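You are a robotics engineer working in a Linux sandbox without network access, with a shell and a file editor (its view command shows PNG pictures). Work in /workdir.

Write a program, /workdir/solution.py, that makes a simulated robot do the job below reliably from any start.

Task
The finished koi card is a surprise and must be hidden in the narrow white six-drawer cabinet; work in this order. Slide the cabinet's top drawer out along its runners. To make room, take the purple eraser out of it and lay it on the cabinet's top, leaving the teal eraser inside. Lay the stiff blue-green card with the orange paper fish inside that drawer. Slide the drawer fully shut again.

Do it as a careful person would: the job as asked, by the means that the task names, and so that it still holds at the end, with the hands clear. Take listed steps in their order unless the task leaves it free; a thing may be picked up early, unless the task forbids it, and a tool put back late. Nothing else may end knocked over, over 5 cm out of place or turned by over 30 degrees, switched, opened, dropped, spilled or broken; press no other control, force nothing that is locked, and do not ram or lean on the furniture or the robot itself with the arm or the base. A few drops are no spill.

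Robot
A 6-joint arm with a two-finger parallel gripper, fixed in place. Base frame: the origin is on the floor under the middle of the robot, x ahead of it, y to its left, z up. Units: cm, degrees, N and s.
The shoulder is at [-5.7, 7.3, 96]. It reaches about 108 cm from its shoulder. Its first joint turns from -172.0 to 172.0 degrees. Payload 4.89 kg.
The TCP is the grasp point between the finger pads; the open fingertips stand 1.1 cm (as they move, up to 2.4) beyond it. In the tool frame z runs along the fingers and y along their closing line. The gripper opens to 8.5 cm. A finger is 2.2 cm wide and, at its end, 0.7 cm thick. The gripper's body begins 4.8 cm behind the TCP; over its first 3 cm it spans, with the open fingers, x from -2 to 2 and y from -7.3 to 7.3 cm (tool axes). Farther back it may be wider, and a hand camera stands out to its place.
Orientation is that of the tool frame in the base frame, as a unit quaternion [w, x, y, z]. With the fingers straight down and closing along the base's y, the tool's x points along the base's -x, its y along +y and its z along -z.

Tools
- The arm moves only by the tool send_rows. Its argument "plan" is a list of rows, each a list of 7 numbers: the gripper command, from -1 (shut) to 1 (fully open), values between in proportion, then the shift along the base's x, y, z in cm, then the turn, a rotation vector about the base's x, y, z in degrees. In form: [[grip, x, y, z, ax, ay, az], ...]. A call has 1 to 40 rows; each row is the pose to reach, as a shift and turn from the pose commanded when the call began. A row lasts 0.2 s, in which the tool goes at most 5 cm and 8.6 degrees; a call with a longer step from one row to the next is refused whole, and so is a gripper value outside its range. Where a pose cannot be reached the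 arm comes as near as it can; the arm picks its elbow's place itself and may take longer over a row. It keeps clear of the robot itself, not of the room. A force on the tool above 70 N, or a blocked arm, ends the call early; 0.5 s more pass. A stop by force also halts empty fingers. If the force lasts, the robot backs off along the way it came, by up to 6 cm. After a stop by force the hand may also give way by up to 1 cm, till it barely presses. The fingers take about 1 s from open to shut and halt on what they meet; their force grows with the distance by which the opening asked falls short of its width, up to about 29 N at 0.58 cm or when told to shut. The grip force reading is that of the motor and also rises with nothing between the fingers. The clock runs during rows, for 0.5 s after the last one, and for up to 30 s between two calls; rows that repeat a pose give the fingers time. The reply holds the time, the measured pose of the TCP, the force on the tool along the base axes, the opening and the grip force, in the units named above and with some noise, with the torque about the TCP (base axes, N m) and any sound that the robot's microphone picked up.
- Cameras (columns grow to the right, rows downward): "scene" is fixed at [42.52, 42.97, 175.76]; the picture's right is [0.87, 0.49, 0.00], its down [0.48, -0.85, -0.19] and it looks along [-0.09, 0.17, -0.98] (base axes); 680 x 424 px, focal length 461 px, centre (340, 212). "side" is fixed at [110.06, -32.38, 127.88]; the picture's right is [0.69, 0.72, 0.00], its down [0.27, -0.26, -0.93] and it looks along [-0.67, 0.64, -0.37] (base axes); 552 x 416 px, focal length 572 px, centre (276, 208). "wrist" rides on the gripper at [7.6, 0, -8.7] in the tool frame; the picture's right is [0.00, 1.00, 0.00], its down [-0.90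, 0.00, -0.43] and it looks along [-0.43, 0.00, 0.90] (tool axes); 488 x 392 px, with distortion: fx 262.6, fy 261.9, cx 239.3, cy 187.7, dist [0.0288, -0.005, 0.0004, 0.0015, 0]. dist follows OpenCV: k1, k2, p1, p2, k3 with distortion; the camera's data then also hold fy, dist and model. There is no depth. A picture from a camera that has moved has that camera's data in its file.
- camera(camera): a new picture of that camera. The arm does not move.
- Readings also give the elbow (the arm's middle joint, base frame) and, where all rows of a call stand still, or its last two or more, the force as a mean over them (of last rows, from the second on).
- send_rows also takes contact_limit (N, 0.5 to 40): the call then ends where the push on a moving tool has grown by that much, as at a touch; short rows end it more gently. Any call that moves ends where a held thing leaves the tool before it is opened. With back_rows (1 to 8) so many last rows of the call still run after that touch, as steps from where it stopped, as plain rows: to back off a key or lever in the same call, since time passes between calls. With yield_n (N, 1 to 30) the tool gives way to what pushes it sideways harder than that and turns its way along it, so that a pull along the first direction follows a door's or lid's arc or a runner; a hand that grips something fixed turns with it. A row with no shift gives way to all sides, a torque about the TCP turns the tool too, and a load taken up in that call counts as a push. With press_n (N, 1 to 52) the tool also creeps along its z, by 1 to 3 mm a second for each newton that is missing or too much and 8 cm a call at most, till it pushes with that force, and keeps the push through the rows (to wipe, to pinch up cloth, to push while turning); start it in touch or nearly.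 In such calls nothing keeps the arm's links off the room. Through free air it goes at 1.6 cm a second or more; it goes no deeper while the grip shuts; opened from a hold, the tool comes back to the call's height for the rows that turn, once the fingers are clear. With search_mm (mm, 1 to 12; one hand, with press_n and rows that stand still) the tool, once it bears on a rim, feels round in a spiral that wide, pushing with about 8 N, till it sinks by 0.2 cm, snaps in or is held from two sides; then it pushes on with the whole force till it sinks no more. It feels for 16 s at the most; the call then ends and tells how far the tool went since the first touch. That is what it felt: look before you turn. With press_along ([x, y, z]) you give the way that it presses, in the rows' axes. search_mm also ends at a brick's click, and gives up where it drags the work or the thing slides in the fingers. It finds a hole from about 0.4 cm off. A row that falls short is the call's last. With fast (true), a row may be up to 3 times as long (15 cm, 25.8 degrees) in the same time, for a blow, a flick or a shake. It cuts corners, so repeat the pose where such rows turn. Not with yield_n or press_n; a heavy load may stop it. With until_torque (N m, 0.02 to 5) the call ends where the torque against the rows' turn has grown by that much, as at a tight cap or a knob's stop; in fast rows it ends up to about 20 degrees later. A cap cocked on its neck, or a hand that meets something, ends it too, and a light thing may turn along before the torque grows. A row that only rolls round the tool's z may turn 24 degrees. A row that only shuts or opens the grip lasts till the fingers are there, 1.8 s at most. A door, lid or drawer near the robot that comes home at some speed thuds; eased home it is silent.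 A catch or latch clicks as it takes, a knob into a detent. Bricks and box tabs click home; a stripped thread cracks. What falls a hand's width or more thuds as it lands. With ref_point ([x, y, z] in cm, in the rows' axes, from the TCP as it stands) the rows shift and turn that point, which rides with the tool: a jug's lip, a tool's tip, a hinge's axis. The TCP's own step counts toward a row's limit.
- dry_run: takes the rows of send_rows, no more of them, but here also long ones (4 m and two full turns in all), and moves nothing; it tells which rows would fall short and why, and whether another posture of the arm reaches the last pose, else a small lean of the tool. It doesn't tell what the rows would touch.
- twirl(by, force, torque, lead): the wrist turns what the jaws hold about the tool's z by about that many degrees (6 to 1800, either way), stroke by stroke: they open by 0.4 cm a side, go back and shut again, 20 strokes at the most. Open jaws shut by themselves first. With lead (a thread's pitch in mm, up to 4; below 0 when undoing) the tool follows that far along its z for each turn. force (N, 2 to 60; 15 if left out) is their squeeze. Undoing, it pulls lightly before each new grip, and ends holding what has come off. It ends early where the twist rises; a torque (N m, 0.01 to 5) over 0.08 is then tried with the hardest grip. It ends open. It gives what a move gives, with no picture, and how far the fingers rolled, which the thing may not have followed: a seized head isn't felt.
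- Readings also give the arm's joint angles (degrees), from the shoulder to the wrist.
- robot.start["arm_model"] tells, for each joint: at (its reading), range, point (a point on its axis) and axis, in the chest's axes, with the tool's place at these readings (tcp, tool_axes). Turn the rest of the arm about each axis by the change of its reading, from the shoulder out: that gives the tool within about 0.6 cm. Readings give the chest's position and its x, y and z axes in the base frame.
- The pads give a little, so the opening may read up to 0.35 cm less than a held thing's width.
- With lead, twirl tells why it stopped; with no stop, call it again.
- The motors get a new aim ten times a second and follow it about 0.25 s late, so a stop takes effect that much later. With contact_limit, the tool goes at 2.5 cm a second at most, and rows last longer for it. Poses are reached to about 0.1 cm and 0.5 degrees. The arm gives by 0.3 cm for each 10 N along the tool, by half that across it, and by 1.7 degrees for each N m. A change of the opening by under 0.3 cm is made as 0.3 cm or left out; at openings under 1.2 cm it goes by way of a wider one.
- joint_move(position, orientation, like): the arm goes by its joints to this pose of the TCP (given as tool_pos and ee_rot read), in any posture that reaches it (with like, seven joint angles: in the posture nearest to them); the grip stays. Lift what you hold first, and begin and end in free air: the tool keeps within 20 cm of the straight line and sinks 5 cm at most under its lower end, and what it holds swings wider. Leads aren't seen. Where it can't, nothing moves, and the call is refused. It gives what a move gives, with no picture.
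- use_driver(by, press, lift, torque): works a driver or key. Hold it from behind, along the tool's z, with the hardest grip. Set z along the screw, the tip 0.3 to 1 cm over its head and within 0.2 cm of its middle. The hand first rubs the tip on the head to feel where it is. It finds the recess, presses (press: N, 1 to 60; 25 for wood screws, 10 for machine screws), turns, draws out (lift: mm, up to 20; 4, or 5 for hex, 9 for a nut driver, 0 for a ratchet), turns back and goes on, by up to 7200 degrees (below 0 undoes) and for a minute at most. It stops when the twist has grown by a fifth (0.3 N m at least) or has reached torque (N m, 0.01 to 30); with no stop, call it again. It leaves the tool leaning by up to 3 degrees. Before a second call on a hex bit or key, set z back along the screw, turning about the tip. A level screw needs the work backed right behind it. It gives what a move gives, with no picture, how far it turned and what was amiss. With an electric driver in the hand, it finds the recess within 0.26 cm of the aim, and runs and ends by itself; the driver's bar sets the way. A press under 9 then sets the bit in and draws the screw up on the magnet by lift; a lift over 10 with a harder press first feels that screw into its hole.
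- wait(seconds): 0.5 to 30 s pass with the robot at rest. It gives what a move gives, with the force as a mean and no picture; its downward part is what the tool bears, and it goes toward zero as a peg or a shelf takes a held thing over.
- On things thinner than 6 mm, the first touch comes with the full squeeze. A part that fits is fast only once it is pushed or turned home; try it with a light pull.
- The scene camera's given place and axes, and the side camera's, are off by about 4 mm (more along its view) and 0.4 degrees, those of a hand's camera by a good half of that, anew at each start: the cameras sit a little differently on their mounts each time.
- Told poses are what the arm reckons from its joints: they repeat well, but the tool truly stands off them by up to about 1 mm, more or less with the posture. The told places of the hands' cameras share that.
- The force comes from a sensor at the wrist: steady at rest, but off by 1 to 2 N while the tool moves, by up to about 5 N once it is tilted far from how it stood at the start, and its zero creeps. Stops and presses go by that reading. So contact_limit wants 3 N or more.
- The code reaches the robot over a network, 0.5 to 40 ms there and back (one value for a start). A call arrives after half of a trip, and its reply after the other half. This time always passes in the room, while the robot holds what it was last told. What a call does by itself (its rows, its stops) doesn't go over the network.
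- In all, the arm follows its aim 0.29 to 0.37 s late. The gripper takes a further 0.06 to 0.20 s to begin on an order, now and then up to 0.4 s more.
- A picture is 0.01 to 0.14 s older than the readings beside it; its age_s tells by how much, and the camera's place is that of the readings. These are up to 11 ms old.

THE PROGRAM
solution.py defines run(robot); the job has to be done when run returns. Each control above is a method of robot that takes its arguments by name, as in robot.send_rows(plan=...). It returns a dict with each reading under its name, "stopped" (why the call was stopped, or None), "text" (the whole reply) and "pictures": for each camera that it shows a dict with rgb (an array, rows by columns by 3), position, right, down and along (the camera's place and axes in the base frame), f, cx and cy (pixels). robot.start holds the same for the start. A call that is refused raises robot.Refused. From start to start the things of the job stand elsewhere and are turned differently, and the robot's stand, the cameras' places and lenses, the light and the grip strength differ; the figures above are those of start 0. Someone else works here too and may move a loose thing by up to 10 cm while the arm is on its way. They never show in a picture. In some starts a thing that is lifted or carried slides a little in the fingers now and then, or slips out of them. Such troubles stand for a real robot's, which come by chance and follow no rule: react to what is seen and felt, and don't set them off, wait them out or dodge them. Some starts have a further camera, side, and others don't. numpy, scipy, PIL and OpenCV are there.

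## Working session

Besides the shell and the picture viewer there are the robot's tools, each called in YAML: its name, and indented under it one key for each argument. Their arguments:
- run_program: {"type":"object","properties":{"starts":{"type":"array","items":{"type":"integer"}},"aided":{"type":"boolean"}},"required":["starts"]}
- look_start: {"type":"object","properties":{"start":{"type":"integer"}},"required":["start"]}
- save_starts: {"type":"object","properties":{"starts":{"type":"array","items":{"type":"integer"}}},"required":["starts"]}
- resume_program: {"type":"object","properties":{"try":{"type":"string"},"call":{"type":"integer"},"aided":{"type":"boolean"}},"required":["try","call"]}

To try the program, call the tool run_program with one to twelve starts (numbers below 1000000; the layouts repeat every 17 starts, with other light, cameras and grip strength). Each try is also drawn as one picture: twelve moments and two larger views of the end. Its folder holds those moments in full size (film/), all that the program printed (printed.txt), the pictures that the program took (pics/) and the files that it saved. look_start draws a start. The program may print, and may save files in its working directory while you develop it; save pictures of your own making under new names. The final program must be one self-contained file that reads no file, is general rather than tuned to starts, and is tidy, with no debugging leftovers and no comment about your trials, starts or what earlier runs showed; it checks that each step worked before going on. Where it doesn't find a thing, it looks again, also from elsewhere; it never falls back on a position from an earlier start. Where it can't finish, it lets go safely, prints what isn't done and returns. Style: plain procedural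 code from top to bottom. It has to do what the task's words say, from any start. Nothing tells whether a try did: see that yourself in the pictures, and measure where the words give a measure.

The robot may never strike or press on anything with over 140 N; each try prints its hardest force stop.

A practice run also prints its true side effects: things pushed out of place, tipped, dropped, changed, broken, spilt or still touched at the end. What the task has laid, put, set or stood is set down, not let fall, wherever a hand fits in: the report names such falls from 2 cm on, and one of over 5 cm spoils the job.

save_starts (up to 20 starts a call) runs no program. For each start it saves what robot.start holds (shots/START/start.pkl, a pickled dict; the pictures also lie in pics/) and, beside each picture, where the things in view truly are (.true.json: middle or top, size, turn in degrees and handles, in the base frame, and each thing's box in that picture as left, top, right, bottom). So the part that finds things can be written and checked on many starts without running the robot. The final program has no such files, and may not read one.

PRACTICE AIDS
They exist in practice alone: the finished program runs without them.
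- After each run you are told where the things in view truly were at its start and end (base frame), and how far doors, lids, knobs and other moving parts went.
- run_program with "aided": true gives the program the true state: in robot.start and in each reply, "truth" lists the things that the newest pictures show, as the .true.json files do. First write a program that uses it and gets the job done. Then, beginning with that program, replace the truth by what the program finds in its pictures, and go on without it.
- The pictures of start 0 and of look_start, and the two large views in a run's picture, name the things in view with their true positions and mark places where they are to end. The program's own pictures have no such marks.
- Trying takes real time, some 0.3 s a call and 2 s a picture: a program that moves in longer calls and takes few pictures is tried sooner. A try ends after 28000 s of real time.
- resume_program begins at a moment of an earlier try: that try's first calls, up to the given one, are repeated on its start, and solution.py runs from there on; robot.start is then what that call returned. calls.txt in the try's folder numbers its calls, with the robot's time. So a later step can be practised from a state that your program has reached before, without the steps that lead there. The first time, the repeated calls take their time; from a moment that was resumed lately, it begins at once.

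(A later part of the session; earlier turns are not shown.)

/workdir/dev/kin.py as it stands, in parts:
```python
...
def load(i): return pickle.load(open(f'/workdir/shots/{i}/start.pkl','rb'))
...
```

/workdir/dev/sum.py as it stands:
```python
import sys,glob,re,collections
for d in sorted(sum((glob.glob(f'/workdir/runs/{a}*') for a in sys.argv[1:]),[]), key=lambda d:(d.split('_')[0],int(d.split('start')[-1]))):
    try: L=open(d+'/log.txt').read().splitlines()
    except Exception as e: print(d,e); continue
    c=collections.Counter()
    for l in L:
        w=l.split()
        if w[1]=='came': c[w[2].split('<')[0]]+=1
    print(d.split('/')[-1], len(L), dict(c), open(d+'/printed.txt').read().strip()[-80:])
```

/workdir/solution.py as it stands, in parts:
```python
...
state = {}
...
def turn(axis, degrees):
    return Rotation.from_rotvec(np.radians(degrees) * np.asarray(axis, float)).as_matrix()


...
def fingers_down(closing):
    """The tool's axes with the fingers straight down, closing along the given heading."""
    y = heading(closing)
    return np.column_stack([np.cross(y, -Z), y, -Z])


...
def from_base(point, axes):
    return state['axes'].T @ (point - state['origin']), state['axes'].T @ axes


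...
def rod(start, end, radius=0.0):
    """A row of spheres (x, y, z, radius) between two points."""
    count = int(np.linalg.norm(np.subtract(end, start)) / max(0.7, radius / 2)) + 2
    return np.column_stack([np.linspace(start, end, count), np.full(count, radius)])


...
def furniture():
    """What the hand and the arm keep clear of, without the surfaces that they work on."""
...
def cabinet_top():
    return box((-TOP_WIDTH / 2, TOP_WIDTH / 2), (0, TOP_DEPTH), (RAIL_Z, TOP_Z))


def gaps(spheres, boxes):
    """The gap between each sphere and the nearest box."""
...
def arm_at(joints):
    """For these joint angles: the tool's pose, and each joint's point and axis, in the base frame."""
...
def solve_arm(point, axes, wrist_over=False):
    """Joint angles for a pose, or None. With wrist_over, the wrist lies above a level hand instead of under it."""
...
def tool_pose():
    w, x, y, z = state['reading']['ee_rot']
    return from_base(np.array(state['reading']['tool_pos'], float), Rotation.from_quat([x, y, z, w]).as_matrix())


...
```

run_program:
  starts: [26,101,102,103,104,105,106,107,108,109,110,111]
  aided: true

```text
start 26: the program ran to its end; ended at 263 s after 86 calls; force stops 0; side effects: none; picture: runs/014_start26/film.png
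truly, at the start (base frame, cm): top paper cabinet drawer middle [32.0, 87.9, 62.6], slid to 0.0 (shut 0.0, open 36.5); paper cabinet top top [32.0, 97.1, 72.0], turned 0.0 degrees; koi slider card middle [37.1, 84.4, 72.2], turned 101.0 degrees
truly, at the end (base frame, cm): top paper cabinet drawer middle [32.0, 87.9, 62.6], slid to -0.0 (shut 0.0, open 36.5); eraser middle [22.7, 86.3, 72.6], turned -142.0 degrees; paper cabinet top top [32.0, 97.1, 72.0], turned 0.0 degrees; koi slider card middle [37.7, 87.5, 60.1], turned 90.0 degrees; paper koi middle [37.4, 83.4, 60.4], slid to 0.0 (shut 0.0, open 8.6); plywood square middle [64.0, 90.0, 78.2], turned 3.0 degrees; tape roll middle [32.0, 108.0, 74.3], turned 0.0 degrees; tape roll middle [25.6, 108.0, 74.3], turned 0.0 degrees; tape roll middle [38.4, 108.0, 74.3], turned 0.0 degrees; stamp platform lid middle [72.5, 73.4, 89.4], turned to 105.0 degrees (shut -1.0, open 105.0); marker cap middle [62.6, 103.3, 91.2], turned 0.0 degrees; tape stand middle [32.0, 108.0, 74.7], turned 0.0 degrees; tape roll middle [19.2, 108.0, 74.3], turned 0.0 degrees; tape roll middle [44.8, 108.0, 74.3], turned 0.0 degrees; marker cap middle [60.2, 107.5, 91.2], turned 0.0 degrees; marker middle [62.6, 103.3, 85.8], turned 0.0 degrees
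truly, parts that move: top paper cabinet drawer slides from 0 (shut) to 365 (open) mm: 0 at the start, 0 to 362.5 on the way, -0 at the end; paper koi slides from 0 (shut) to 86 (open) mm: 0 at the start, 0 to 0 on the way, 0 at the end; stamp platform lid turns from -1 (shut) to 105 (open) degrees: 105 at the start, 105 to 105 on the way, 105 at the end; second paper cabinet drawer slides from 0 (shut) to 365 (open) mm: 0 at the start, 0 to 0 on the way, 0 at the end; third paper cabinet drawer slides from 0 (shut) to 365 (open) mm: 0 at the start, 0 to 0 on the way, 0 at the end; fourth paper cabinet drawer slides from 0 (shut) to 365 (open) mm: 0 at the start, 0 to 0 on the way, 0 at the end
Done: the eraser lies on the cabinet and the card is shut in the top drawer.

start 101: the program ran to its end; ended at 248 s after 85 calls; force stops 0; side effects: none; picture: runs/014_start101/film.png
truly, at the start (base frame, cm): top paper cabinet drawer middle [32.0, 77.9, 62.6], slid to 0.0 (shut 0.0, open 36.5); paper cabinet top top [32.0, 87.1, 72.0], turned 0.0 degrees; koi slider card middle [42.8, 70.7, 72.2], turned 0.0 degrees
truly, at the end (base frame, cm): top paper cabinet drawer middle [32.0, 77.9, 62.6], slid to 0.0 (shut 0.0, open 36.5); eraser middle [30.7, 82.3, 72.6], turned 144.0 degrees; paper cabinet top top [32.0, 87.1, 72.0], turned 0.0 degrees; koi slider card middle [39.2, 77.4, 60.1], turned -90.0 degrees; plywood square middle [64.0, 80.0, 78.2], turned 3.0 degrees; tape roll middle [32.0, 98.0, 74.3], turned 0.0 degrees; stamp platform lid middle [72.5, 63.4, 89.4], turned to 105.0 degrees (shut -1.0, open 105.0); tape roll middle [38.4, 98.0, 74.3], turned 0.0 degrees; tape roll middle [25.6, 98.0, 74.3], turned 0.0 degrees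; marker cap middle [62.6, 93.3, 91.2], turned 0.0 degrees; tape stand middle [32.0, 98.0, 74.7], turned 0.0 degrees; paper koi middle [39.6, 81.5, 60.4], slid to 0.01 (shut 0.0, open 8.6); tape roll middle [44.8, 98.0, 74.3], turned 0.0 degrees; tape roll middle [19.2, 98.0, 74.3], turned 0.0 degrees; marker cap middle [60.2, 97.5, 91.2], turned 0.0 degrees; marker middle [62.6, 93.3, 85.8], turned 0.0 degrees
truly, parts that move: top paper cabinet drawer slides from 0 (shut) to 365 (open) mm: 0 at the start, 0 to 365 on the way, 0 at the end; paper koi slides from 0 (shut) to 86 (open) mm: 0 at the start, 0 to 0.1 on the way, 0.1 at the end; stamp platform lid turns from -1 (shut) to 105 (open) degrees: 105 at the start, 105 to 105 on the way, 105 at the end; second paper cabinet drawer slides from 0 (shut) to 365 (open) mm: 0 at the start, 0 to 0 on the way, 0 at the end; third paper cabinet drawer slides from 0 (shut) to 365 (open) mm: 0 at the start, 0 to 0 on the way, 0 at the end; fourth paper cabinet drawer slides from 0 (shut) to 365 (open) mm: 0 at the start, 0 to 0 on the way, 0 at the end
Done: the eraser lies on the cabinet and the card is shut in the top drawer.

start 102: the program ran to its end; ended at 276 s after 94 calls; force stops 0; side effects: none; picture: runs/014_start102/film.png
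truly, at the start (base frame, cm): top paper cabinet drawer middle [32.0, 87.9, 62.6], slid to 0.0 (shut 0.0, open 36.5); paper cabinet top top [32.0, 97.1, 72.0], turned 0.0 degrees; koi slider card middle [41.1, 81.3, 72.2], turned -35.0 degrees
truly, at the end (base frame, cm): top paper cabinet drawer middle [32.0, 87.9, 62.6], slid to -0.0 (shut 0.0, open 36.5); eraser middle [23.0, 86.5, 72.6], turned 37.0 degrees; paper cabinet top top [32.0, 97.1, 72.0], turned 0.0 degrees; koi slider card middle [38.2, 88.0, 60.1], turned -90.0 degrees; plywood square middle [64.0, 90.0, 78.2], turned 3.0 degrees; tape roll middle [32.0, 108.0, 74.3], turned 0.0 degrees; stamp platform lid middle [72.5, 73.4, 89.4], turned to 105.0 degrees (shut -1.0, open 105.0); tape roll middle [38.4, 108.0, 74.3], turned 0.0 degrees; tape roll middle [25.6, 108.0, 74.3], turned 0.0 degrees; marker cap middle [62.6, 103.3, 91.2], turned 0.0 degrees; tape stand middle [32.0, 108.0, 74.7], turned 0.0 degrees; tape roll middle [44.8, 108.0, 74.3], turned 0.0 degrees; marker cap middle [60.2, 107.5, 91.2], turned 0.0 degrees; paper koi middle [38.6, 92.0, 60.4], slid to 0.01 (shut 0.0, open 8.6); tape roll middle [19.2, 108.0, 74.3], turned 0.0 degrees; marker middle [62.6, 103.3, 85.8], turned 0.0 degrees
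truly, parts that move: top paper cabinet drawer slides from 0 (shut) to 365 (open) mm: 0 at the start, 0 to 362.3 on the way, -0 at the end; paper koi slides from 0 (shut) to 86 (open) mm: 0 at the start, 0 to 0.1 on the way, 0.1 at the end; stamp platform lid turns from -1 (shut) to 105 (open) degrees: 105 at the start, 105 to 105 on the way, 105 at the end; second paper cabinet drawer slides from 0 (shut) to 365 (open) mm: 0 at the start, 0 to 0 on the way, 0 at the end; third paper cabinet drawer slides from 0 (shut) to 365 (open) mm: 0 at the start, 0 to 0 on the way, 0 at the end; fourth paper cabinet drawer slides from 0 (shut) to 365 (open) mm: 0 at the start, 0 to 0 on the way, 0 at the end
Done: the eraser lies on the cabinet and the card is shut in the top drawer.

start 103: the program ran to its end; ended at 259 s after 86 calls; force stops 0; side effects: none; picture: runs/014_start103/film.png
truly, at the start (base frame, cm): top paper cabinet drawer middle [32.0, 82.9, 62.6], slid to 0.0 (shut 0.0, open 36.5); paper cabinet top top [32.0, 92.1, 72.0], turned 0.0 degrees; koi slider card middle [28.0, 84.7, 72.2], turned -124.0 degrees; stamp platform middle [72.5, 56.5, 79.1], turned 0.0 degrees
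truly, at the end (base frame, cm): top paper cabinet drawer middle [32.0, 82.9, 62.6], slid to -0.0 (shut 0.0, open 36.5); eraser middle [41.0, 81.2, 72.6], turned -16.0 degrees; paper cabinet top top [32.0, 92.1, 72.0], turned 0.0 degrees; koi slider card middle [38.9, 82.7, 60.1], turned 90.0 degrees; paper koi middle [38.5, 78.6, 60.4], slid to 0.0 (shut 0.0, open 8.6); plywood square middle [64.0, 85.0, 78.2], turned 3.0 degrees; stamp platform lid middle [72.5, 68.4, 89.4], turned to 105.0 degrees (shut -1.0, open 105.0); tape roll middle [32.0, 103.0, 74.3], turned 0.0 degrees; tape roll middle [38.4, 103.0, 74.3], turned 0.0 degrees; tape roll middle [25.6, 103.0, 74.3], turned 0.0 degrees; marker cap middle [62.6, 98.3, 91.2], turned 0.0 degrees; tape stand middle [32.0, 103.0, 74.7], turned 0.0 degrees; tape roll middle [44.8, 103.0, 74.3], turned 0.0 degrees; marker cap middle [60.2, 102.5, 91.2], turned 0.0 degrees; tape roll middle [19.2, 103.0, 74.3], turned 0.0 degrees; marker middle [62.6, 98.3, 85.8], turned 0.0 degrees
truly, parts that move: top paper cabinet drawer slides from 0 (shut) to 365 (open) mm: 0 at the start, 0 to 365 on the way, -0 at the end; paper koi slides from 0 (shut) to 86 (open) mm: 0 at the start, 0 to 0 on the way, 0 at the end; stamp platform lid turns from -1 (shut) to 105 (open) degrees: 105 at the start, 105 to 105 on the way, 105 at the end; second paper cabinet drawer slides from 0 (shut) to 365 (open) mm: 0 at the start, 0 to 0 on the way, 0 at the end; third paper cabinet drawer slides from 0 (shut) to 365 (open) mm: 0 at the start, 0 to 0 on the way, 0 at the end; fourth paper cabinet drawer slides from 0 (shut) to 365 (open) mm: 0 at the start, 0 to 0 on the way, 0 at the end
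Done: the eraser lies on the cabinet and the card is shut in the top drawer.

start 104: the program ran to its end; ended at 293 s after 104 calls; force stops 0; side effects: none; picture: runs/014_start104/film.png
truly, at the start (base frame, cm): top paper cabinet drawer middle [37.0, 82.9, 62.6], slid to 0.0 (shut 0.0, open 36.5); paper cabinet top top [37.0, 92.1, 72.0], turned 0.0 degrees; koi slider card middle [42.7, 75.4, 72.2], turned 96.0 degrees
truly, at the end (base frame, cm): top paper cabinet drawer middle [37.0, 82.9, 62.6], slid to -0.0 (shut 0.0, open 36.5); eraser middle [34.4, 87.5, 72.6], turned 169.0 degrees; paper cabinet top top [37.0, 92.1, 72.0], turned 0.0 degrees; koi slider card middle [44.4, 82.5, 60.1], turned 90.0 degrees; paper koi middle [44.0, 78.4, 60.4], slid to 0.0 (shut 0.0, open 8.6); tape roll middle [37.0, 103.0, 74.3], turned 0.0 degrees; plywood square middle [69.0, 85.0, 78.2], turned 3.0 degrees; tape roll middle [30.6, 103.0, 74.3], turned 0.0 degrees; tape roll middle [43.4, 103.0, 74.3], turned 0.0 degrees; stamp platform lid middle [77.5, 68.4, 89.4], turned to 105.0 degrees (shut -1.0, open 105.0); tape stand middle [37.0, 103.0, 74.7], turned 0.0 degrees; tape roll middle [24.2, 103.0, 74.3], turned 0.0 degrees; tape roll middle [49.8, 103.0, 74.3], turned 0.0 degrees; marker cap middle [65.2, 102.5, 91.2], turned 0.0 degrees; marker middle [67.6, 98.3, 85.8], turned 0.0 degrees
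truly, parts that move: top paper cabinet drawer slides from 0 (shut) to 365 (open) mm: 0 at the start, 0 to 362.5 on the way, -0 at the end; paper koi slides from 0 (shut) to 86 (open) mm: 0 at the start, 0 to 0.1 on the way, 0 at the end; stamp platform lid turns from -1 (shut) to 105 (open) degrees: 105 at the start, 105 to 105 on the way, 105 at the end; second paper cabinet drawer slides from 0 (shut) to 365 (open) mm: 0 at the start, 0 to 0 on the way, 0 at the end; third paper cabinet drawer slides from 0 (shut) to 365 (open) mm: 0 at the start, 0 to 0 on the way, 0 at the end; fourth paper cabinet drawer slides from 0 (shut) to 365 (open) mm: 0 at the start, 0 to 0 on the way, 0 at the end
Done: the eraser lies on the cabinet and the card is shut in the top drawer.

start 105: the program ran to its end; ended at 287 s after 101 calls; force stops 0; side effects: none; picture: runs/014_start105/film.png
truly, at the start (base frame, cm): top paper cabinet drawer middle [32.0, 77.9, 62.6], slid to 0.0 (shut 0.0, open 36.5); paper cabinet top top [32.0, 87.1, 72.0], turned 0.0 degrees; koi slider card middle [27.8, 83.8, 72.2], turned -70.0 degrees
truly, at the end (base frame, cm): top paper cabinet drawer middle [32.0, 77.9, 62.6], slid to -0.0 (shut 0.0, open 36.5); eraser middle [36.7, 72.3, 72.6], turned -160.0 degrees; paper cabinet top top [32.0, 87.1, 72.0], turned 0.0 degrees; koi slider card middle [37.7, 77.3, 60.1], turned -90.0 degrees; plywood square middle [64.0, 80.0, 78.2], turned 3.0 degrees; tape roll middle [32.0, 98.0, 74.3], turned 0.0 degrees; tape roll middle [25.6, 98.0, 74.3], turned 0.0 degrees; tape roll middle [38.4, 98.0, 74.3], turned 0.0 degrees; stamp platform lid middle [72.5, 63.4, 89.4], turned to 105.0 degrees (shut -1.0,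 open 105.0); tape stand middle [32.0, 98.0, 74.7], turned 0.0 degrees; marker cap middle [62.6, 93.3, 91.2], turned 0.0 degrees; tape roll middle [19.2, 98.0, 74.3], turned 0.0 degrees; tape roll middle [44.8, 98.0, 74.3], turned 0.0 degrees; marker cap middle [60.2, 97.5, 91.2], turned 0.0 degrees; marker middle [62.6, 93.3, 85.8], turned 0.0 degrees
truly, parts that move: top paper cabinet drawer slides from 0 (shut) to 365 (open) mm: 0 at the start, 0 to 364.5 on the way, -0 at the end; paper koi slides from 0 (shut) to 86 (open) mm: 0 at the start, 0 to 0.8 on the way, 0.8 at the end; stamp platform lid turns from -1 (shut) to 105 (open) degrees: 105 at the start, 105 to 105 on the way, 105 at the end; second paper cabinet drawer slides from 0 (shut) to 365 (open) mm: 0 at the start, 0 to 0 on the way, 0 at the end; third paper cabinet drawer slides from 0 (shut) to 365 (open) mm: 0 at the start, 0 to 0 on the way, 0 at the end; fourth paper cabinet drawer slides from 0 (shut) to 365 (open) mm: 0 at the start, 0 to 0 on the way, 0 at the end
Done: the eraser lies on the cabinet and the card is shut in the top drawer.

start 106: the program ran to its end; ended at 255 s after 85 calls; force stops 0; side effects: none; picture: runs/014_start106/film.png
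truly, at the start (base frame, cm): top paper cabinet drawer middle [32.0, 82.9, 62.6], slid to 0.0 (shut 0.0, open 36.5); paper cabinet top top [32.0, 92.1, 72.0], turned 0.0 degrees; koi slider card middle [21.8, 85.1, 72.2], turned 2.0 degrees
truly, at the end (base frame, cm): top paper cabinet drawer middle [32.0, 82.9, 62.6], slid to -0.0 (shut 0.0, open 36.5); eraser middle [35.1, 85.4, 72.6], turned 162.0 degrees; paper cabinet top top [32.0, 92.1, 72.0], turned 0.0 degrees; koi slider card middle [38.2, 82.6, 60.1], turned -90.0 degrees; plywood square middle [64.0, 85.0, 78.2], turned 3.0 degrees; tape roll middle [32.0, 103.0, 74.3], turned 0.0 degrees; stamp platform lid middle [72.5, 68.4, 89.4], turned to 105.0 degrees (shut -1.0, open 105.0); tape roll middle [38.4, 103.0, 74.3], turned 0.0 degrees; tape roll middle [25.6, 103.0, 74.3], turned 0.0 degrees; marker cap middle [62.6, 98.3, 91.2], turned 0.0 degrees; tape stand middle [32.0, 103.0, 74.7], turned 0.0 degrees; tape roll middle [44.8, 103.0, 74.3], turned 0.0 degrees; marker cap middle [60.2, 102.5, 91.2], turned 0.0 degrees; tape roll middle [19.2, 103.0, 74.3], turned 0.0 degrees; marker middle [62.6, 98.3, 85.8], turned 0.0 degrees
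truly, parts that move: top paper cabinet drawer slides from 0 (shut) to 365 (open) mm: 0 at the start, 0 to 363.1 on the way, -0 at the end; paper koi slides from 0 (shut) to 86 (open) mm: 0 at the start, 0 to 0.1 on the way, 0.1 at the end; stamp platform lid turns from -1 (shut) to 105 (open) degrees: 105 at the start, 105 to 105 on the way, 105 at the end; second paper cabinet drawer slides from 0 (shut) to 365 (open) mm: 0 at the start, 0 to 0 on the way, 0 at the end; third paper cabinet drawer slides from 0 (shut) to 365 (open) mm: 0 at the start, 0 to 0 on the way, 0 at the end; fourth paper cabinet drawer slides from 0 (shut) to 365 (open) mm: 0 at the start, 0 to 0 on the way, 0 at the end
Done: the eraser lies on the cabinet and the card is shut in the top drawer.

start 107: the program ran to its end; ended at 321 s after 115 calls; force stops 0; side effects: none; picture: runs/014_start107/film.png
truly, at the start (base frame, cm): top paper cabinet drawer middle [37.0, 82.9, 62.6], slid to 0.0 (shut 0.0, open 36.5); paper cabinet top top [37.0, 92.1, 72.0], turned 0.0 degrees; koi slider card middle [34.3, 85.1, 72.2], turned -3.0 degrees; paper koi middle [30.2, 85.7, 72.5], slid to 0.0 (shut 0.0, open 8.6)
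truly, at the end (base frame, cm): top paper cabinet drawer middle [37.0, 82.9, 62.6], slid to -0.0 (shut 0.0, open 36.5); eraser middle [47.8, 81.4, 72.6], turned -154.0 degrees; paper cabinet top top [37.0, 92.1, 72.0], turned 0.0 degrees; koi slider card middle [43.1, 82.4, 60.1], turned -90.0 degrees; tape roll middle [37.0, 103.0, 74.3], turned 0.0 degrees; plywood square middle [69.0, 85.0, 78.2], turned 3.0 degrees; tape roll middle [30.6, 103.0, 74.3], turned 0.0 degrees; tape roll middle [43.4, 103.0, 74.3], turned 0.0 degrees; stamp platform lid middle [77.5, 68.4, 89.4], turned to 105.0 degrees (shut -1.0, open 105.0); marker cap middle [67.6, 98.3, 91.2], turned 0.0 degrees; tape stand middle [37.0, 103.0, 74.7], turned 0.0 degrees; paper koi middle [43.4, 86.5, 60.4], slid to 0.01 (shut 0.0, open 8.6); tape roll middle [24.2, 103.0, 74.3], turned 0.0 degrees; tape roll middle [49.8, 103.0, 74.3], turned 0.0 degrees; marker cap middle [65.2, 102.5, 91.2], turned 0.0 degrees; marker middle [67.6, 98.3, 85.8], turned 0.0 degrees
truly, parts that move: top paper cabinet drawer slides from 0 (shut) to 365 (open) mm: 0 at the start, 0 to 362.5 on the way, -0 at the end; paper koi slides from 0 (shut) to 86 (open) mm: 0 at the start, 0 to 0.1 on the way, 0.1 at the end; stamp platform lid turns from -1 (shut) to 105 (open) degrees: 105 at the start, 105 to 105 on the way, 105 at the end; second paper cabinet drawer slides from 0 (shut) to 365 (open) mm: 0 at the start, 0 to 0 on the way, 0 at the end; third paper cabinet drawer slides from 0 (shut) to 365 (open) mm: 0 at the start, 0 to 0 on the way, 0 at the end; fourth paper cabinet drawer slides from 0 (shut) to 365 (open) mm: 0 at the start, 0 to 0 on the way, 0 at the end
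Done: the eraser lies on the cabinet and the card is shut in the top drawer.

start 108: the program ran to its end; ended at 304 s after 89 calls; force stops 0; side effects: none; picture: runs/014_start108/film.png
truly, at the start (base frame, cm): top paper cabinet drawer middle [81.3, 36.0, 62.6], slid to 0.0 (shut 0.0, open 36.5); paper cabinet top top [87.7, 42.5, 72.0], turned -45.0 degrees; koi slider card middle [79.5, 29.4, 72.2], turned -106.0 degrees; stamp platform middle [91.2, -11.3, 79.1], turned -45.0 degrees; stamp platform lid middle [99.6, -2.9, 89.4], turned to 105.0 degrees (shut -1.0, open 105.0)
truly, at the end (base frame, cm): top paper cabinet drawer middle [55.5, 10.3, 62.6], slid to 36.4 (shut 0.0, open 36.5); eraser middle [69.4, 30.2, 60.5], turned 171.0 degrees; paper cabinet top top [87.7, 42.5, 72.0], turned -45.0 degrees; koi slider card middle [79.5, 29.4, 72.2], turned -106.0 degrees; top paper cabinet drawer inside top [61.4, 16.1, 59.9], turned -45.0 degrees; paper koi middle [81.1, 33.2, 72.5], slid to 0.0 (shut 0.0, open 8.6); eraser middle [78.3, 23.2, 60.5], turned -70.0 degrees; stamp platform middle [91.2, -11.3, 79.1], turned -45.0 degrees
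truly, parts that move: top paper cabinet drawer slides from 0 (shut) to 365 (open) mm: 0 at the start, 0 to 364 on the way, 364 at the end; stamp platform lid turns from -1 (shut) to 105 (open) degrees: 105 at the start, 105 to 105 on the way, 105 at the end; paper koi slides from 0 (shut) to 86 (open) mm: 0 at the start, 0 to 0 on the way, 0 at the end; second paper cabinet drawer slides from 0 (shut) to 365 (open) mm: 0 at the start, 0 to 0 on the way, 0 at the end; third paper cabinet drawer slides from 0 (shut) to 365 (open) mm: 0 at the start, 0 to 0 on the way, 0 at the end; fourth paper cabinet drawer slides from 0 (shut) to 365 (open) mm: 0 at the start, 0 to 0 on the way, 0 at the end
Not done: the purple eraser could not be laid on the cabinet

start 109: the program ran to its end; ended at 291 s after 104 calls; force stops 0; side effects: none; picture: runs/014_start109/film.png
truly, at the start (base frame, cm): top paper cabinet drawer middle [27.0, 82.9, 62.6], slid to 0.0 (shut 0.0, open 36.5); paper cabinet top top [27.0, 92.1, 72.0], turned 0.0 degrees; koi slider card middle [36.7, 77.6, 72.2], turned -117.0 degrees
truly, at the end (base frame, cm): top paper cabinet drawer middle [27.0, 82.9, 62.6], slid to -0.0 (shut 0.0, open 36.5); eraser middle [26.1, 87.8, 72.6], turned 120.0 degrees; paper cabinet top top [27.0, 92.1, 72.0], turned 0.0 degrees; koi slider card middle [32.9, 82.6, 60.1], turned 90.0 degrees; paper koi middle [32.5, 78.5, 60.4], slid to 0.0 (shut 0.0, open 8.6); plywood square middle [59.0, 85.0, 78.2], turned 3.0 degrees; tape roll middle [27.0, 103.0, 74.3], turned 0.0 degrees; tape roll middle [33.4, 103.0, 74.3], turned 0.0 degrees; tape roll middle [20.6, 103.0, 74.3], turned 0.0 degrees; stamp platform lid middle [67.5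, 68.4, 89.4], turned to 105.0 degrees (shut -1.0, open 105.0); marker cap middle [57.6, 98.3, 91.2], turned 0.0 degrees; tape stand middle [27.0, 103.0, 74.7], turned 0.0 degrees; tape roll middle [39.8, 103.0, 74.3], turned 0.0 degrees; tape roll middle [14.2, 103.0, 74.3], turned 0.0 degrees; marker cap middle [55.2, 102.5, 91.2], turned 0.0 degrees; marker middle [57.6, 98.3, 85.8], turned 0.0 degrees
truly, parts that move: top paper cabinet drawer slides from 0 (shut) to 365 (open) mm: 0 at the start, 0 to 361.4 on the way, -0 at the end; paper koi slides from 0 (shut) to 86 (open) mm: 0 at the start, 0 to 0 on the way, 0 at the end; stamp platform lid turns from -1 (shut) to 105 (open) degrees: 105 at the start, 105 to 105 on the way, 105 at the end; second paper cabinet drawer slides from 0 (shut) to 365 (open) mm: 0 at the start, 0 to 0 on the way, 0 at the end; third paper cabinet drawer slides from 0 (shut) to 365 (open) mm: 0 at the start, 0 to 0 on the way, 0 at the end; fourth paper cabinet drawer slides from 0 (shut) to 365 (open) mm: 0 at the start, 0 to 0 on the way, 0 at the end
Done: the eraser lies on the cabinet and the card is shut in the top drawer.

start 110: the program ran to its end; ended at 248 s after 85 calls; force stops 0; side effects: none; picture: runs/014_start110/film.png
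truly, at the start (base frame, cm): top paper cabinet drawer middle [32.0, 82.9, 62.6], slid to 0.0 (shut 0.0, open 36.5); paper cabinet top top [32.0, 92.1, 72.0], turned 0.0 degrees; koi slider card middle [25.6, 78.4, 72.2], turned 167.0 degrees
truly, at the end (base frame, cm): top paper cabinet drawer middle [32.0, 82.9, 62.6], slid to -0.0 (shut 0.0, open 36.5); eraser middle [40.8, 81.3, 72.6], turned 173.0 degrees; paper cabinet top top [32.0, 92.1, 72.0], turned 0.0 degrees; koi slider card middle [38.2, 81.9, 60.1], turned 90.0 degrees; paper koi middle [37.9, 77.8, 60.4], slid to 0.0 (shut 0.0, open 8.6); tape roll middle [32.0, 103.0, 74.3], turned 0.0 degrees; plywood square middle [64.0, 85.0, 78.2], turned 3.0 degrees; tape roll middle [25.6, 103.0, 74.3], turned 0.0 degrees; tape roll middle [38.4, 103.0, 74.3], turned 0.0 degrees; stamp platform lid middle [72.5, 68.4, 89.4], turned to 105.0 degrees (shut -1.0, open 105.0); tape stand middle [32.0, 103.0, 74.7], turned 0.0 degrees; marker cap middle [62.6, 98.3, 91.2], turned 0.0 degrees; tape roll middle [19.2, 103.0, 74.3], turned 0.0 degrees; tape roll middle [44.8, 103.0, 74.3], turned 0.0 degrees; marker cap middle [60.2, 102.5, 91.2], turned 0.0 degrees; marker middle [62.6, 98.3, 85.8], turned 0.0 degrees
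truly, parts that move: top paper cabinet drawer slides from 0 (shut) to 365 (open) mm: 0 at the start, 0 to 365 on the way, -0 at the end; paper koi slides from 0 (shut) to 86 (open) mm: 0 at the start, 0 to 0 on the way, 0 at the end; stamp platform lid turns from -1 (shut) to 105 (open) degrees: 105 at the start, 105 to 105 on the way, 105 at the end; second paper cabinet drawer slides from 0 (shut) to 365 (open) mm: 0 at the start, 0 to 0 on the way, 0 at the end; third paper cabinet drawer slides from 0 (shut) to 365 (open) mm: 0 at the start, 0 to 0 on the way, 0 at the end; fourth paper cabinet drawer slides from 0 (shut) to 365 (open) mm: 0 at the start, 0 to 0 on the way, 0 at the end
Done: the eraser lies on the cabinet and the card is shut in the top drawer.

start 111: the program ran to its end; ended at 261 s after 86 calls; force stops 0; side effects: none; picture: runs/014_start111/film.png
truly, at the start (base frame, cm): top paper cabinet drawer middle [32.0, 87.9, 62.6], slid to 0.0 (shut 0.0, open 36.5); paper cabinet top top [32.0, 97.1, 72.0], turned 0.0 degrees; koi slider card middle [37.1, 84.4, 72.2], turned 101.0 degrees
truly, at the end (base frame, cm): top paper cabinet drawer middle [32.0, 87.9, 62.6], slid to -0.0 (shut 0.0, open 36.5); eraser middle [22.8, 86.3, 72.6], turned -142.0 degrees; paper cabinet top top [32.0, 97.1, 72.0], turned 0.0 degrees; koi slider card middle [37.8, 87.6, 60.1], turned 90.0 degrees; paper koi middle [37.5, 83.5, 60.4], slid to 0.0 (shut 0.0, open 8.6); plywood square middle [64.0, 90.0, 78.2], turned 3.0 degrees; tape roll middle [32.0, 108.0, 74.3], turned 0.0 degrees; stamp platform lid middle [72.5, 73.4, 89.4], turned to 105.0 degrees (shut -1.0, open 105.0); tape roll middle [38.4, 108.0, 74.3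], turned 0.0 degrees; tape roll middle [25.6, 108.0, 74.3], turned 0.0 degrees; tape stand middle [32.0, 108.0, 74.7], turned 0.0 degrees; tape roll middle [44.8, 108.0, 74.3], turned 0.0 degrees; tape roll middle [19.2, 108.0, 74.3], turned 0.0 degrees
truly, parts that move: top paper cabinet drawer slides from 0 (shut) to 365 (open) mm: 0 at the start, 0 to 363.5 on the way, -0 at the end; paper koi slides from 0 (shut) to 86 (open) mm: 0 at the start, 0 to 0 on the way, 0 at the end; stamp platform lid turns from -1 (shut) to 105 (open) degrees: 105 at the start, 105 to 105 on the way, 105 at the end; second paper cabinet drawer slides from 0 (shut) to 365 (open) mm: 0 at the start, 0 to 0 on the way, 0 at the end; third paper cabinet drawer slides from 0 (shut) to 365 (open) mm: 0 at the start, 0 to 0 on the way, 0 at the end; fourth paper cabinet drawer slides from 0 (shut) to 365 (open) mm: 0 at the start, 0 to 0 on the way, 0 at the end; marker carousel turns from 0 (shut) to 360 (open) degrees: 0 at the start, 0 to 0 on the way, 0 at the end
Done: the eraser lies on the cabinet and the card is shut in the top drawer.
```

```bash
cd /workdir; python3 dev/sum.py 014 | cut -c1-140 | sed "s/'//g; s/find_cabinet: 1, //"; sed -n 17,42p runs/014_start108/log.txt | cut -c1-150; grep -h -E "SHORT|left the tool|thud|blocked" runs/014*/log.txt | cut -c1-200
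```

```text
014_start26 86 {look_at_top: 5, look_in_drawer: 3, pick_eraser: 1, drag_card: 2, pinch_card: 1} Done: the erase
014_start101 85 {look_at_top: 5, look_in_drawer: 3, pick_eraser: 1, drag_card: 2, pinch_card: 1} Done: the eras
014_start102 94 {look_at_top: 6, look_in_drawer: 3, pick_eraser: 1, drag_card: 3, pinch_card: 1} Done: the eras
014_start103 86 {look_at_top: 5, look_in_drawer: 3, pick_eraser: 1, drag_card: 2, pinch_card: 1} Done: the eras
014_start104 104 {look_at_top: 7, look_in_drawer: 3, pick_eraser: 1, drag_card: 4, pinch_card: 1} Done: the era
014_start105 101 {look_at_top: 6, look_in_drawer: 4, pick_eraser: 2, drag_card: 3, pinch_card: 1} Done: the era
014_start106 85 {look_at_top: 5, look_in_drawer: 3, pick_eraser: 1, drag_card: 2, pinch_card: 1} Done: the eras
014_start107 115 {look_at_top: 7, look_in_drawer: 5, pick_eraser: 3, drag_card: 2, pinch_card: 1} Done: the era
014_start108 89 {look_at_top: 1, look_in_drawer: 8, pick_eraser: 7} Not done: the purple eraser could not be laid o
014_start109 104 {look_at_top: 7, look_in_drawer: 3, pick_eraser: 1, drag_card: 4, pinch_card: 1} Done: the era
014_start110 85 {look_at_top: 5, look_in_drawer: 3, pick_eraser: 1, drag_card: 2, pinch_card: 1} Done: the eras
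014_start111 86 {look_at_top: 5, look_in_drawer: 3, pick_eraser: 1, drag_card: 2, pinch_card: 1} Done: the eras
 17 came look_in_drawer<open_drawer era(-4.1,1.0,60.5,-144,t0) koi(3.7,7.5,72.2,-61,t0) era(7.3,2.3,60.5,-25,t0)
 18 dry_ in_reach<plan_eraser_grip<take_out_eraser every row is in reach
 19 send travel<pick_eraser<take_out_eraser t64 p(-2.8,-9.87,85.81) F(-0,-1,-0.6) w8.48 g0
 20 send travel<pick_eraser<take_out_eraser t67 p(-3.7,-7.43,83.99) F(0,-1,-1.5) w8.48 g0
 21 send pick_eraser<take_out_eraser t68 p(-3.5,-7.34,74.06) F(0,-1,-1.0) w8.48 g0
 22 send pick_eraser<take_out_eraser t76 p(-3.6,-1.23,64.54) F(0,-1,-1.6) w8.48 g0
 23 came pick_eraser<take_out_eraser era(-4.1,1.0,60.5,-144,t0) koi(3.7,7.5,72.2,-61,t0) era(7.3,2.3,60.5,-25,t0)
 24 send pick_eraser<take_out_eraser t78 p(-3.5,0.17,63.56) F(0,-1,-1.4) w8.48 g0 STOP 9: the arm was blocked (forearm on something outside)
 25 send shift<pick_eraser<take_out_eraser t79 p(-3.4,0.08,63.66) F(0,-0,-1.8) w8.48 g0
 26 send pick_eraser<take_out_eraser t84 p(-3.6,-7.38,77.60) F(-0,-1,-1.5) w8.48 g0
 27 send travel<look_in_drawer<take_out_eraser t92 p(-0.7,-18.54,92.23) F(-0,0,-0.5) w8.48 g0
 28 send travel<look_in_drawer<take_out_eraser t94 p(-0.0,-20.99,94.02) F(-0,1,0.0) w8.48 g0
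 29 came look_in_drawer<take_out_eraser era(-4.0,1.0,60.5,-144,t0) koi(3.7,7.5,72.2,-61,t0) era(7.2,2.3,60.5,-25,t0)
 30 dry_ in_reach<plan_eraser_grip<take_out_eraser every row is in reach
 31 send travel<pick_eraser<take_out_eraser t104 p(-3.3,-9.18,85.63) F(0,-1,-0.5) w8.48 g0
 32 send travel<pick_eraser<take_out_eraser t106 p(-3.8,-6.84,84.02) F(0,-1,-0.9) w8.48 g0
 33 send pick_eraser<take_out_eraser t108 p(-3.9,-6.86,73.91) F(0,-0,-0.4) w8.48 g0
 34 send pick_eraser<take_out_eraser t115 p(-3.8,-0.77,64.60) F(-0,-1,-1.2) w8.48 g0
 35 came pick_eraser<take_out_eraser koi(3.7,7.5,72.2,-61,t0)
 36 send pick_eraser<take_out_eraser t120 p(-3.9,-6.87,78.48) F(0,-1,-0.9) w8.48 g0
 37 send travel<look_in_drawer<take_out_eraser t127 p(-0.7,-18.71,92.39) F(0,0,0.2) w8.48 g0
 38 send travel<look_in_drawer<take_out_eraser t129 p(0.0,-21.02,94.02) F(-0,1,0.1) w8.48 g0
 39 came look_in_drawer<take_out_eraser era(-4.0,1.0,60.5,-144,t0) koi(3.7,7.5,72.2,-61,t0) era(7.2,2.3,60.5,-25,t0)
 40 dry_ in_reach<plan_eraser_grip<take_out_eraser every row is in reach
 41 send travel<pick_eraser<take_out_eraser t139 p(-3.2,-9.21,85.61) F(1,-1,-0.4) w8.48 g0
 42 send travel<pick_eraser<take_out_eraser t141 p(-3.9,-6.75,84.03) F(0,-0,-0.9) w8.48 g0
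 26 send pick_eraser<take_out_eraser t74 p(-2.6,-9.23,75.56) F(-0,-0,-0.1) w0.0 g28 STOP 14: the held thing left the tool [heard: thud] era(-2.5,-9.0,60.5,-158,t0)
 26 send lay_eraser<take_out_eraser t76 p(0.8,-21.86,76.56) F(-1,-0,0.0) w0.0 g32 STOP 4: the held thing left the tool [heard: thud] era(-0.3,-24.7,60.5,-153,t0)
 41 send lay_eraser<take_out_eraser t109 p(1.6,-18.83,76.42) F(-1,0,0.6) w0.0 g33 STOP 5: the held thing left the tool [heard: thud] era(0.8,-21.6,60.5,-153,t0)
 24 send pick_eraser<take_out_eraser t78 p(-3.5,0.17,63.56) F(0,-1,-1.4) w8.48 g0 STOP 9: the arm was blocked (forearm on something outside)
```

```bash
cd /workdir; cat > /tmp/a.py <<'E'
import pickle,sys,numpy as np,glob
np.set_printoptions(precision=1,suppress=True,linewidth=170)
exec(open('/workdir/solution.py').read())
def show(p,axes):
    j=solve_arm(p,axes); _,_,pts,dirs=arm_at(j)
    P=[from_base(q,np.eye(3))[0] for q in pts]; D=[state['axes'].T@d for d in dirs]
    elbow,forearm,wrist=P[3:6]
    inward=(wrist-forearm)/np.linalg.norm(wrist-forearm); link=D[5]
    S=[rod(elbow, forearm, 4.5), rod(forearm - 2 * inward, wrist, 4.5), rod(wrist - 2.5 * link, wrist + 2.5 * link, 4.2)]
    print('tcp',p,'z',axes[:,2],'drawer',round(state['drawer'],1),'joints',j); print('  elbow',P[3],'j5',P[4],D[4],'j6',P[5],D[5],'j7',P[6]); print('  gaps',[round(gaps(s,furniture()+[cabinet_top()]).min(),1) for s in S])
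st=pickle.load(open('/workdir/runs/014_start108/c23.pkl','rb'))['state']; state.update(st)
p,a=tool_pose(); show(p,a); show(np.array([-3.5,.17,63.56]),a)
st=pickle.load(open('/workdir/runs/012_start6/c23.pkl','rb'))['state']; state.update(st)
p,a=tool_pose(); show(np.array([-3.9,.48,62.78]),a)
st=pickle.load(open('/workdir/runs/010_start6/c22.pkl','rb'))['state']; state.update(st)
p,a=tool_pose(); show(np.array([-3.2,-.41,62.53]),a)
axes = fingers_down(180) @ turn(Y, -48)
if axes[1, 2] < 0: axes = fingers_down(180) @ turn(Y, 48)
show(np.array([-4.6,-5.79,65.79]),axes)
print(state['arm']['point'],state['arm']['axis'],state['arm']['tcp'])
E
python3 /tmp/a.py; ls runs/014_start108/film
```

```text
tcp [-3.6 -1.2 64.5] z [-0.1  0.7 -0.7] drawer 36.2 joints [  1.2  62.5   0.  108.1 200.5  55.9 141.5]
  elbow [ -2.1 -37.5 115.6] j5 [  2.4 -32.9  76.9] [ 0.7 -0.7 -0. ] j6 [ -6.8 -24.1  76.9] [-0.6 -0.6 -0.5] j7 [ -1.9 -11.   74.7]
  gaps [np.float64(3.0), np.float64(2.8), np.float64(5.4)]
tcp [-3.5  0.2 63.6] z [-0.1  0.7 -0.7] drawer 36.2 joints [  2.2  64.4   0.  105.1 199.9  56.3 142.5]
  elbow [ -2.1 -36.6 114.4] j5 [  2.8 -31.4  75.9] [ 0.7 -0.7 -0. ] j6 [ -6.5 -22.8  75.9] [-0.6 -0.6 -0.5] j7 [-1.8 -9.6 73.8]
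  gaps [np.float64(2.4), np.float64(1.9), np.float64(4.7)]
tcp [-3.9  0.5 62.8] z [-0.1  0.7 -0.7] drawer 36.1 joints [  2.6  65.3   0.  104.  199.6  57.  142.7]
  elbow [ -2.6 -36.3 113.8] j5 [  2.3 -30.9  75.3] [ 0.7 -0.7 -0. ] j6 [ -7.  -22.3  75.3] [-0.6 -0.6 -0.5] j7 [-2.3 -9.2 73.1]
  gaps [np.float64(2.0), np.float64(1.4), np.float64(3.9)]
tcp [-3.2 -0.4 62.5] z [-0.4  0.6 -0.7] drawer 36.2 joints [ -1.6  62.9   0.   99.6 172.9  46.3  99.4]
  elbow [ -1.2 -38.8 115.3] j5 [  7.4 -30.8  77.9] [ 0.7 -0.7 -0. ] j6 [ -1.3 -21.5  77.9] [-0.7 -0.7 -0.2] j7 [ 2.2 -8.8 72.6]
  gaps [np.float64(4.5), np.float64(4.1), np.float64(9.4)]
tcp [-4.6 -5.8 65.8] z [ 0.   0.7 -0.7] drawer 36.2 joints [ -0.9  63.3   0.  116.9 217.8  57.6 -34.9]
  elbow [ -1.4 -38.3 115.1] j5 [ -1.5 -38.4  75.9] [ 0.7 -0.7  0. ] j6 [-10.3 -29.3  75.9] [-0.6 -0.5 -0.6] j7 [ -4.6 -16.3  75.3]
  gaps [np.float64(2.2), np.float64(1.8), np.float64(1.8)]
[[ 6.   0.   0. ]
 [ 2.  13.2  0. ]
 [ 2.  13.2  0. ]
 [ 5.6  0.6 42.5]
 [37.7 10.3 22.3]
 [34.  22.5 22.3]
 [43.6 25.4 12.2]] [[ 0.   0.   1. ]
 [-0.3  1.   0. ]
 [ 0.   0.   0. ]
 [-0.3  1.   0. ]
 [ 0.3 -1.   0. ]
 [-1.  -0.3  0. ]
 [-0.  -0.  -1. ]] [43.6 25.4 -2. ]
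00_0s.png
01_18s.png
02_41s.png
03_64s.png
04_84s.png
05_115s.png
06_139s.png
07_173s.png
08_197s.png
09_232s.png
10_259s.png
11_304s.png
```

```bash
cd /workdir && ls dev runs | head -100 && cat dev/build.sh && wc -l dev/p*.py && cat dev/p1_head.py
```

```text
dev:
base.py
build.sh
cam.py
kin.py
p1_head.py
p2_vision.py
p3_motion.py
p4_task.py
p9_debug.py
sum.py
t_cover.py
t_env.py
t_er.py
t_plan.py
t_vis.py
x_rake.py
x_rot.py

runs:
002_start1
003_start12
003_start3
003_start6
004_start0
004_start1
004_start2
004_start4
004_start5
004_start7
004_start8
005_start10
005_start11
005_start13
005_start14
005_start15
005_start16
005_start9
006_start7
007_start1
008_start1
009_start1
010_start0
010_start11
010_start12
010_start2
010_start4
010_start6
011_start6
012_start11
012_start3
012_start5
012_start6
012_start7
013_start25
013_start26
013_start27
013_start3
013_start30
013_start31
013_start32
013_start33
014_start101
014_start102
014_start103
014_start104
014_start105
014_start106
014_start107
014_start108
014_start109
014_start110
014_start111
014_start26
cd /workdir/dev; cat p1_head.py p2_vision.py p3_motion.py p4_task.py > ../solution.py; if [ "$1" = debug ]; then cat p9_debug.py >> ../solution.py; fi; python3 -m py_compile ../solution.py
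   78 dev/p1_head.py
  250 dev/p2_vision.py
  265 dev/p3_motion.py
  593 dev/p4_task.py
   41 dev/p9_debug.py
 1227 total
"""Hide the koi card in the top drawer of the white cabinet.

Open the drawer, lay the purple eraser on the cabinet, slide the card over the front edge, pinch it,
lay it in the drawer and shut the drawer.

Units are cm, degrees and N. Once the cabinet is found, places are given in its frame: the origin is on
the floor under the middle of its front, x runs to the right, y into the cabinet and z up.
"""
import functools
import itertools

import cv2
import numpy as np
from scipy import ndimage
from scipy.spatial.transform import Rotation

X, Y, Z = np.eye(3)

# The cabinet and the things of the job.
TOP_Z, TOP_WIDTH, TOP_DEPTH = 72.0, 34.0, 45.0
RACK_Y = 28.5                                   # the tape rack stands on the top from here on
RAIL_Z = 69.7                                   # lower edge of the rail over the drawer
HANDLE = np.array([0.0, -4.0, 64.4])
TRAVEL = 36.5
FLOOR_Z, WALL_Z, PANEL_Z = 59.9, 67.3, 69.6     # the drawer's floor, walls and front panel
INNER_X, INNER_FRONT, INNER_BACK = 13.0, 2.0, 41.2
CARD_LENGTH, CARD_WIDTH, CARD_THICK = 14.0, 10.8, 0.35
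ERASER_LENGTH, ERASER_WIDTH, ERASER_THICK = 6.2, 2.2, 1.2

CLEAR_Z = 84.0                                  # from this height on the TCP travels freely
OVERHANG = 4.0                                  # how far the card is slid over the front edge
TIP_GAP = 0.8                                   # between the pinching fingertips and the cabinet

# What is known so far: the cabinet's frame, the last readings, the grip asked for, the drawer's place.
state = {}


class GiveUp(Exception):
    """A step that could not be finished."""


# ---------------------------------------------------------------- geometry

def turn(axis, degrees):
    return Rotation.from_rotvec(np.radians(degrees) * np.asarray(axis, float)).as_matrix()


def heading(degrees):
    return turn(Z, degrees) @ X


def wrap(degrees, period=360.0):
    return (degrees + period / 2) % period - period / 2


def rotation_between(start, end):
    return np.degrees(Rotation.from_matrix(end @ start.T).as_rotvec())


def fingers_down(closing):
    """The tool's axes with the fingers straight down, closing along the given heading."""
    y = heading(closing)
    return np.column_stack([np.cross(y, -Z), y, -Z])


def reaching(direction, pitch):
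    """The tool's axes pointing along a heading and down by the pitch, with one finger above the other."""
    return fingers_down(direction) @ turn(X, pitch - 90)


def to_base(point, axes):
    return state['origin'] + state['axes'] @ point, state['axes'] @ axes


def from_base(point, axes):
    return state['axes'].T @ (point - state['origin']), state['axes'].T @ axes
```

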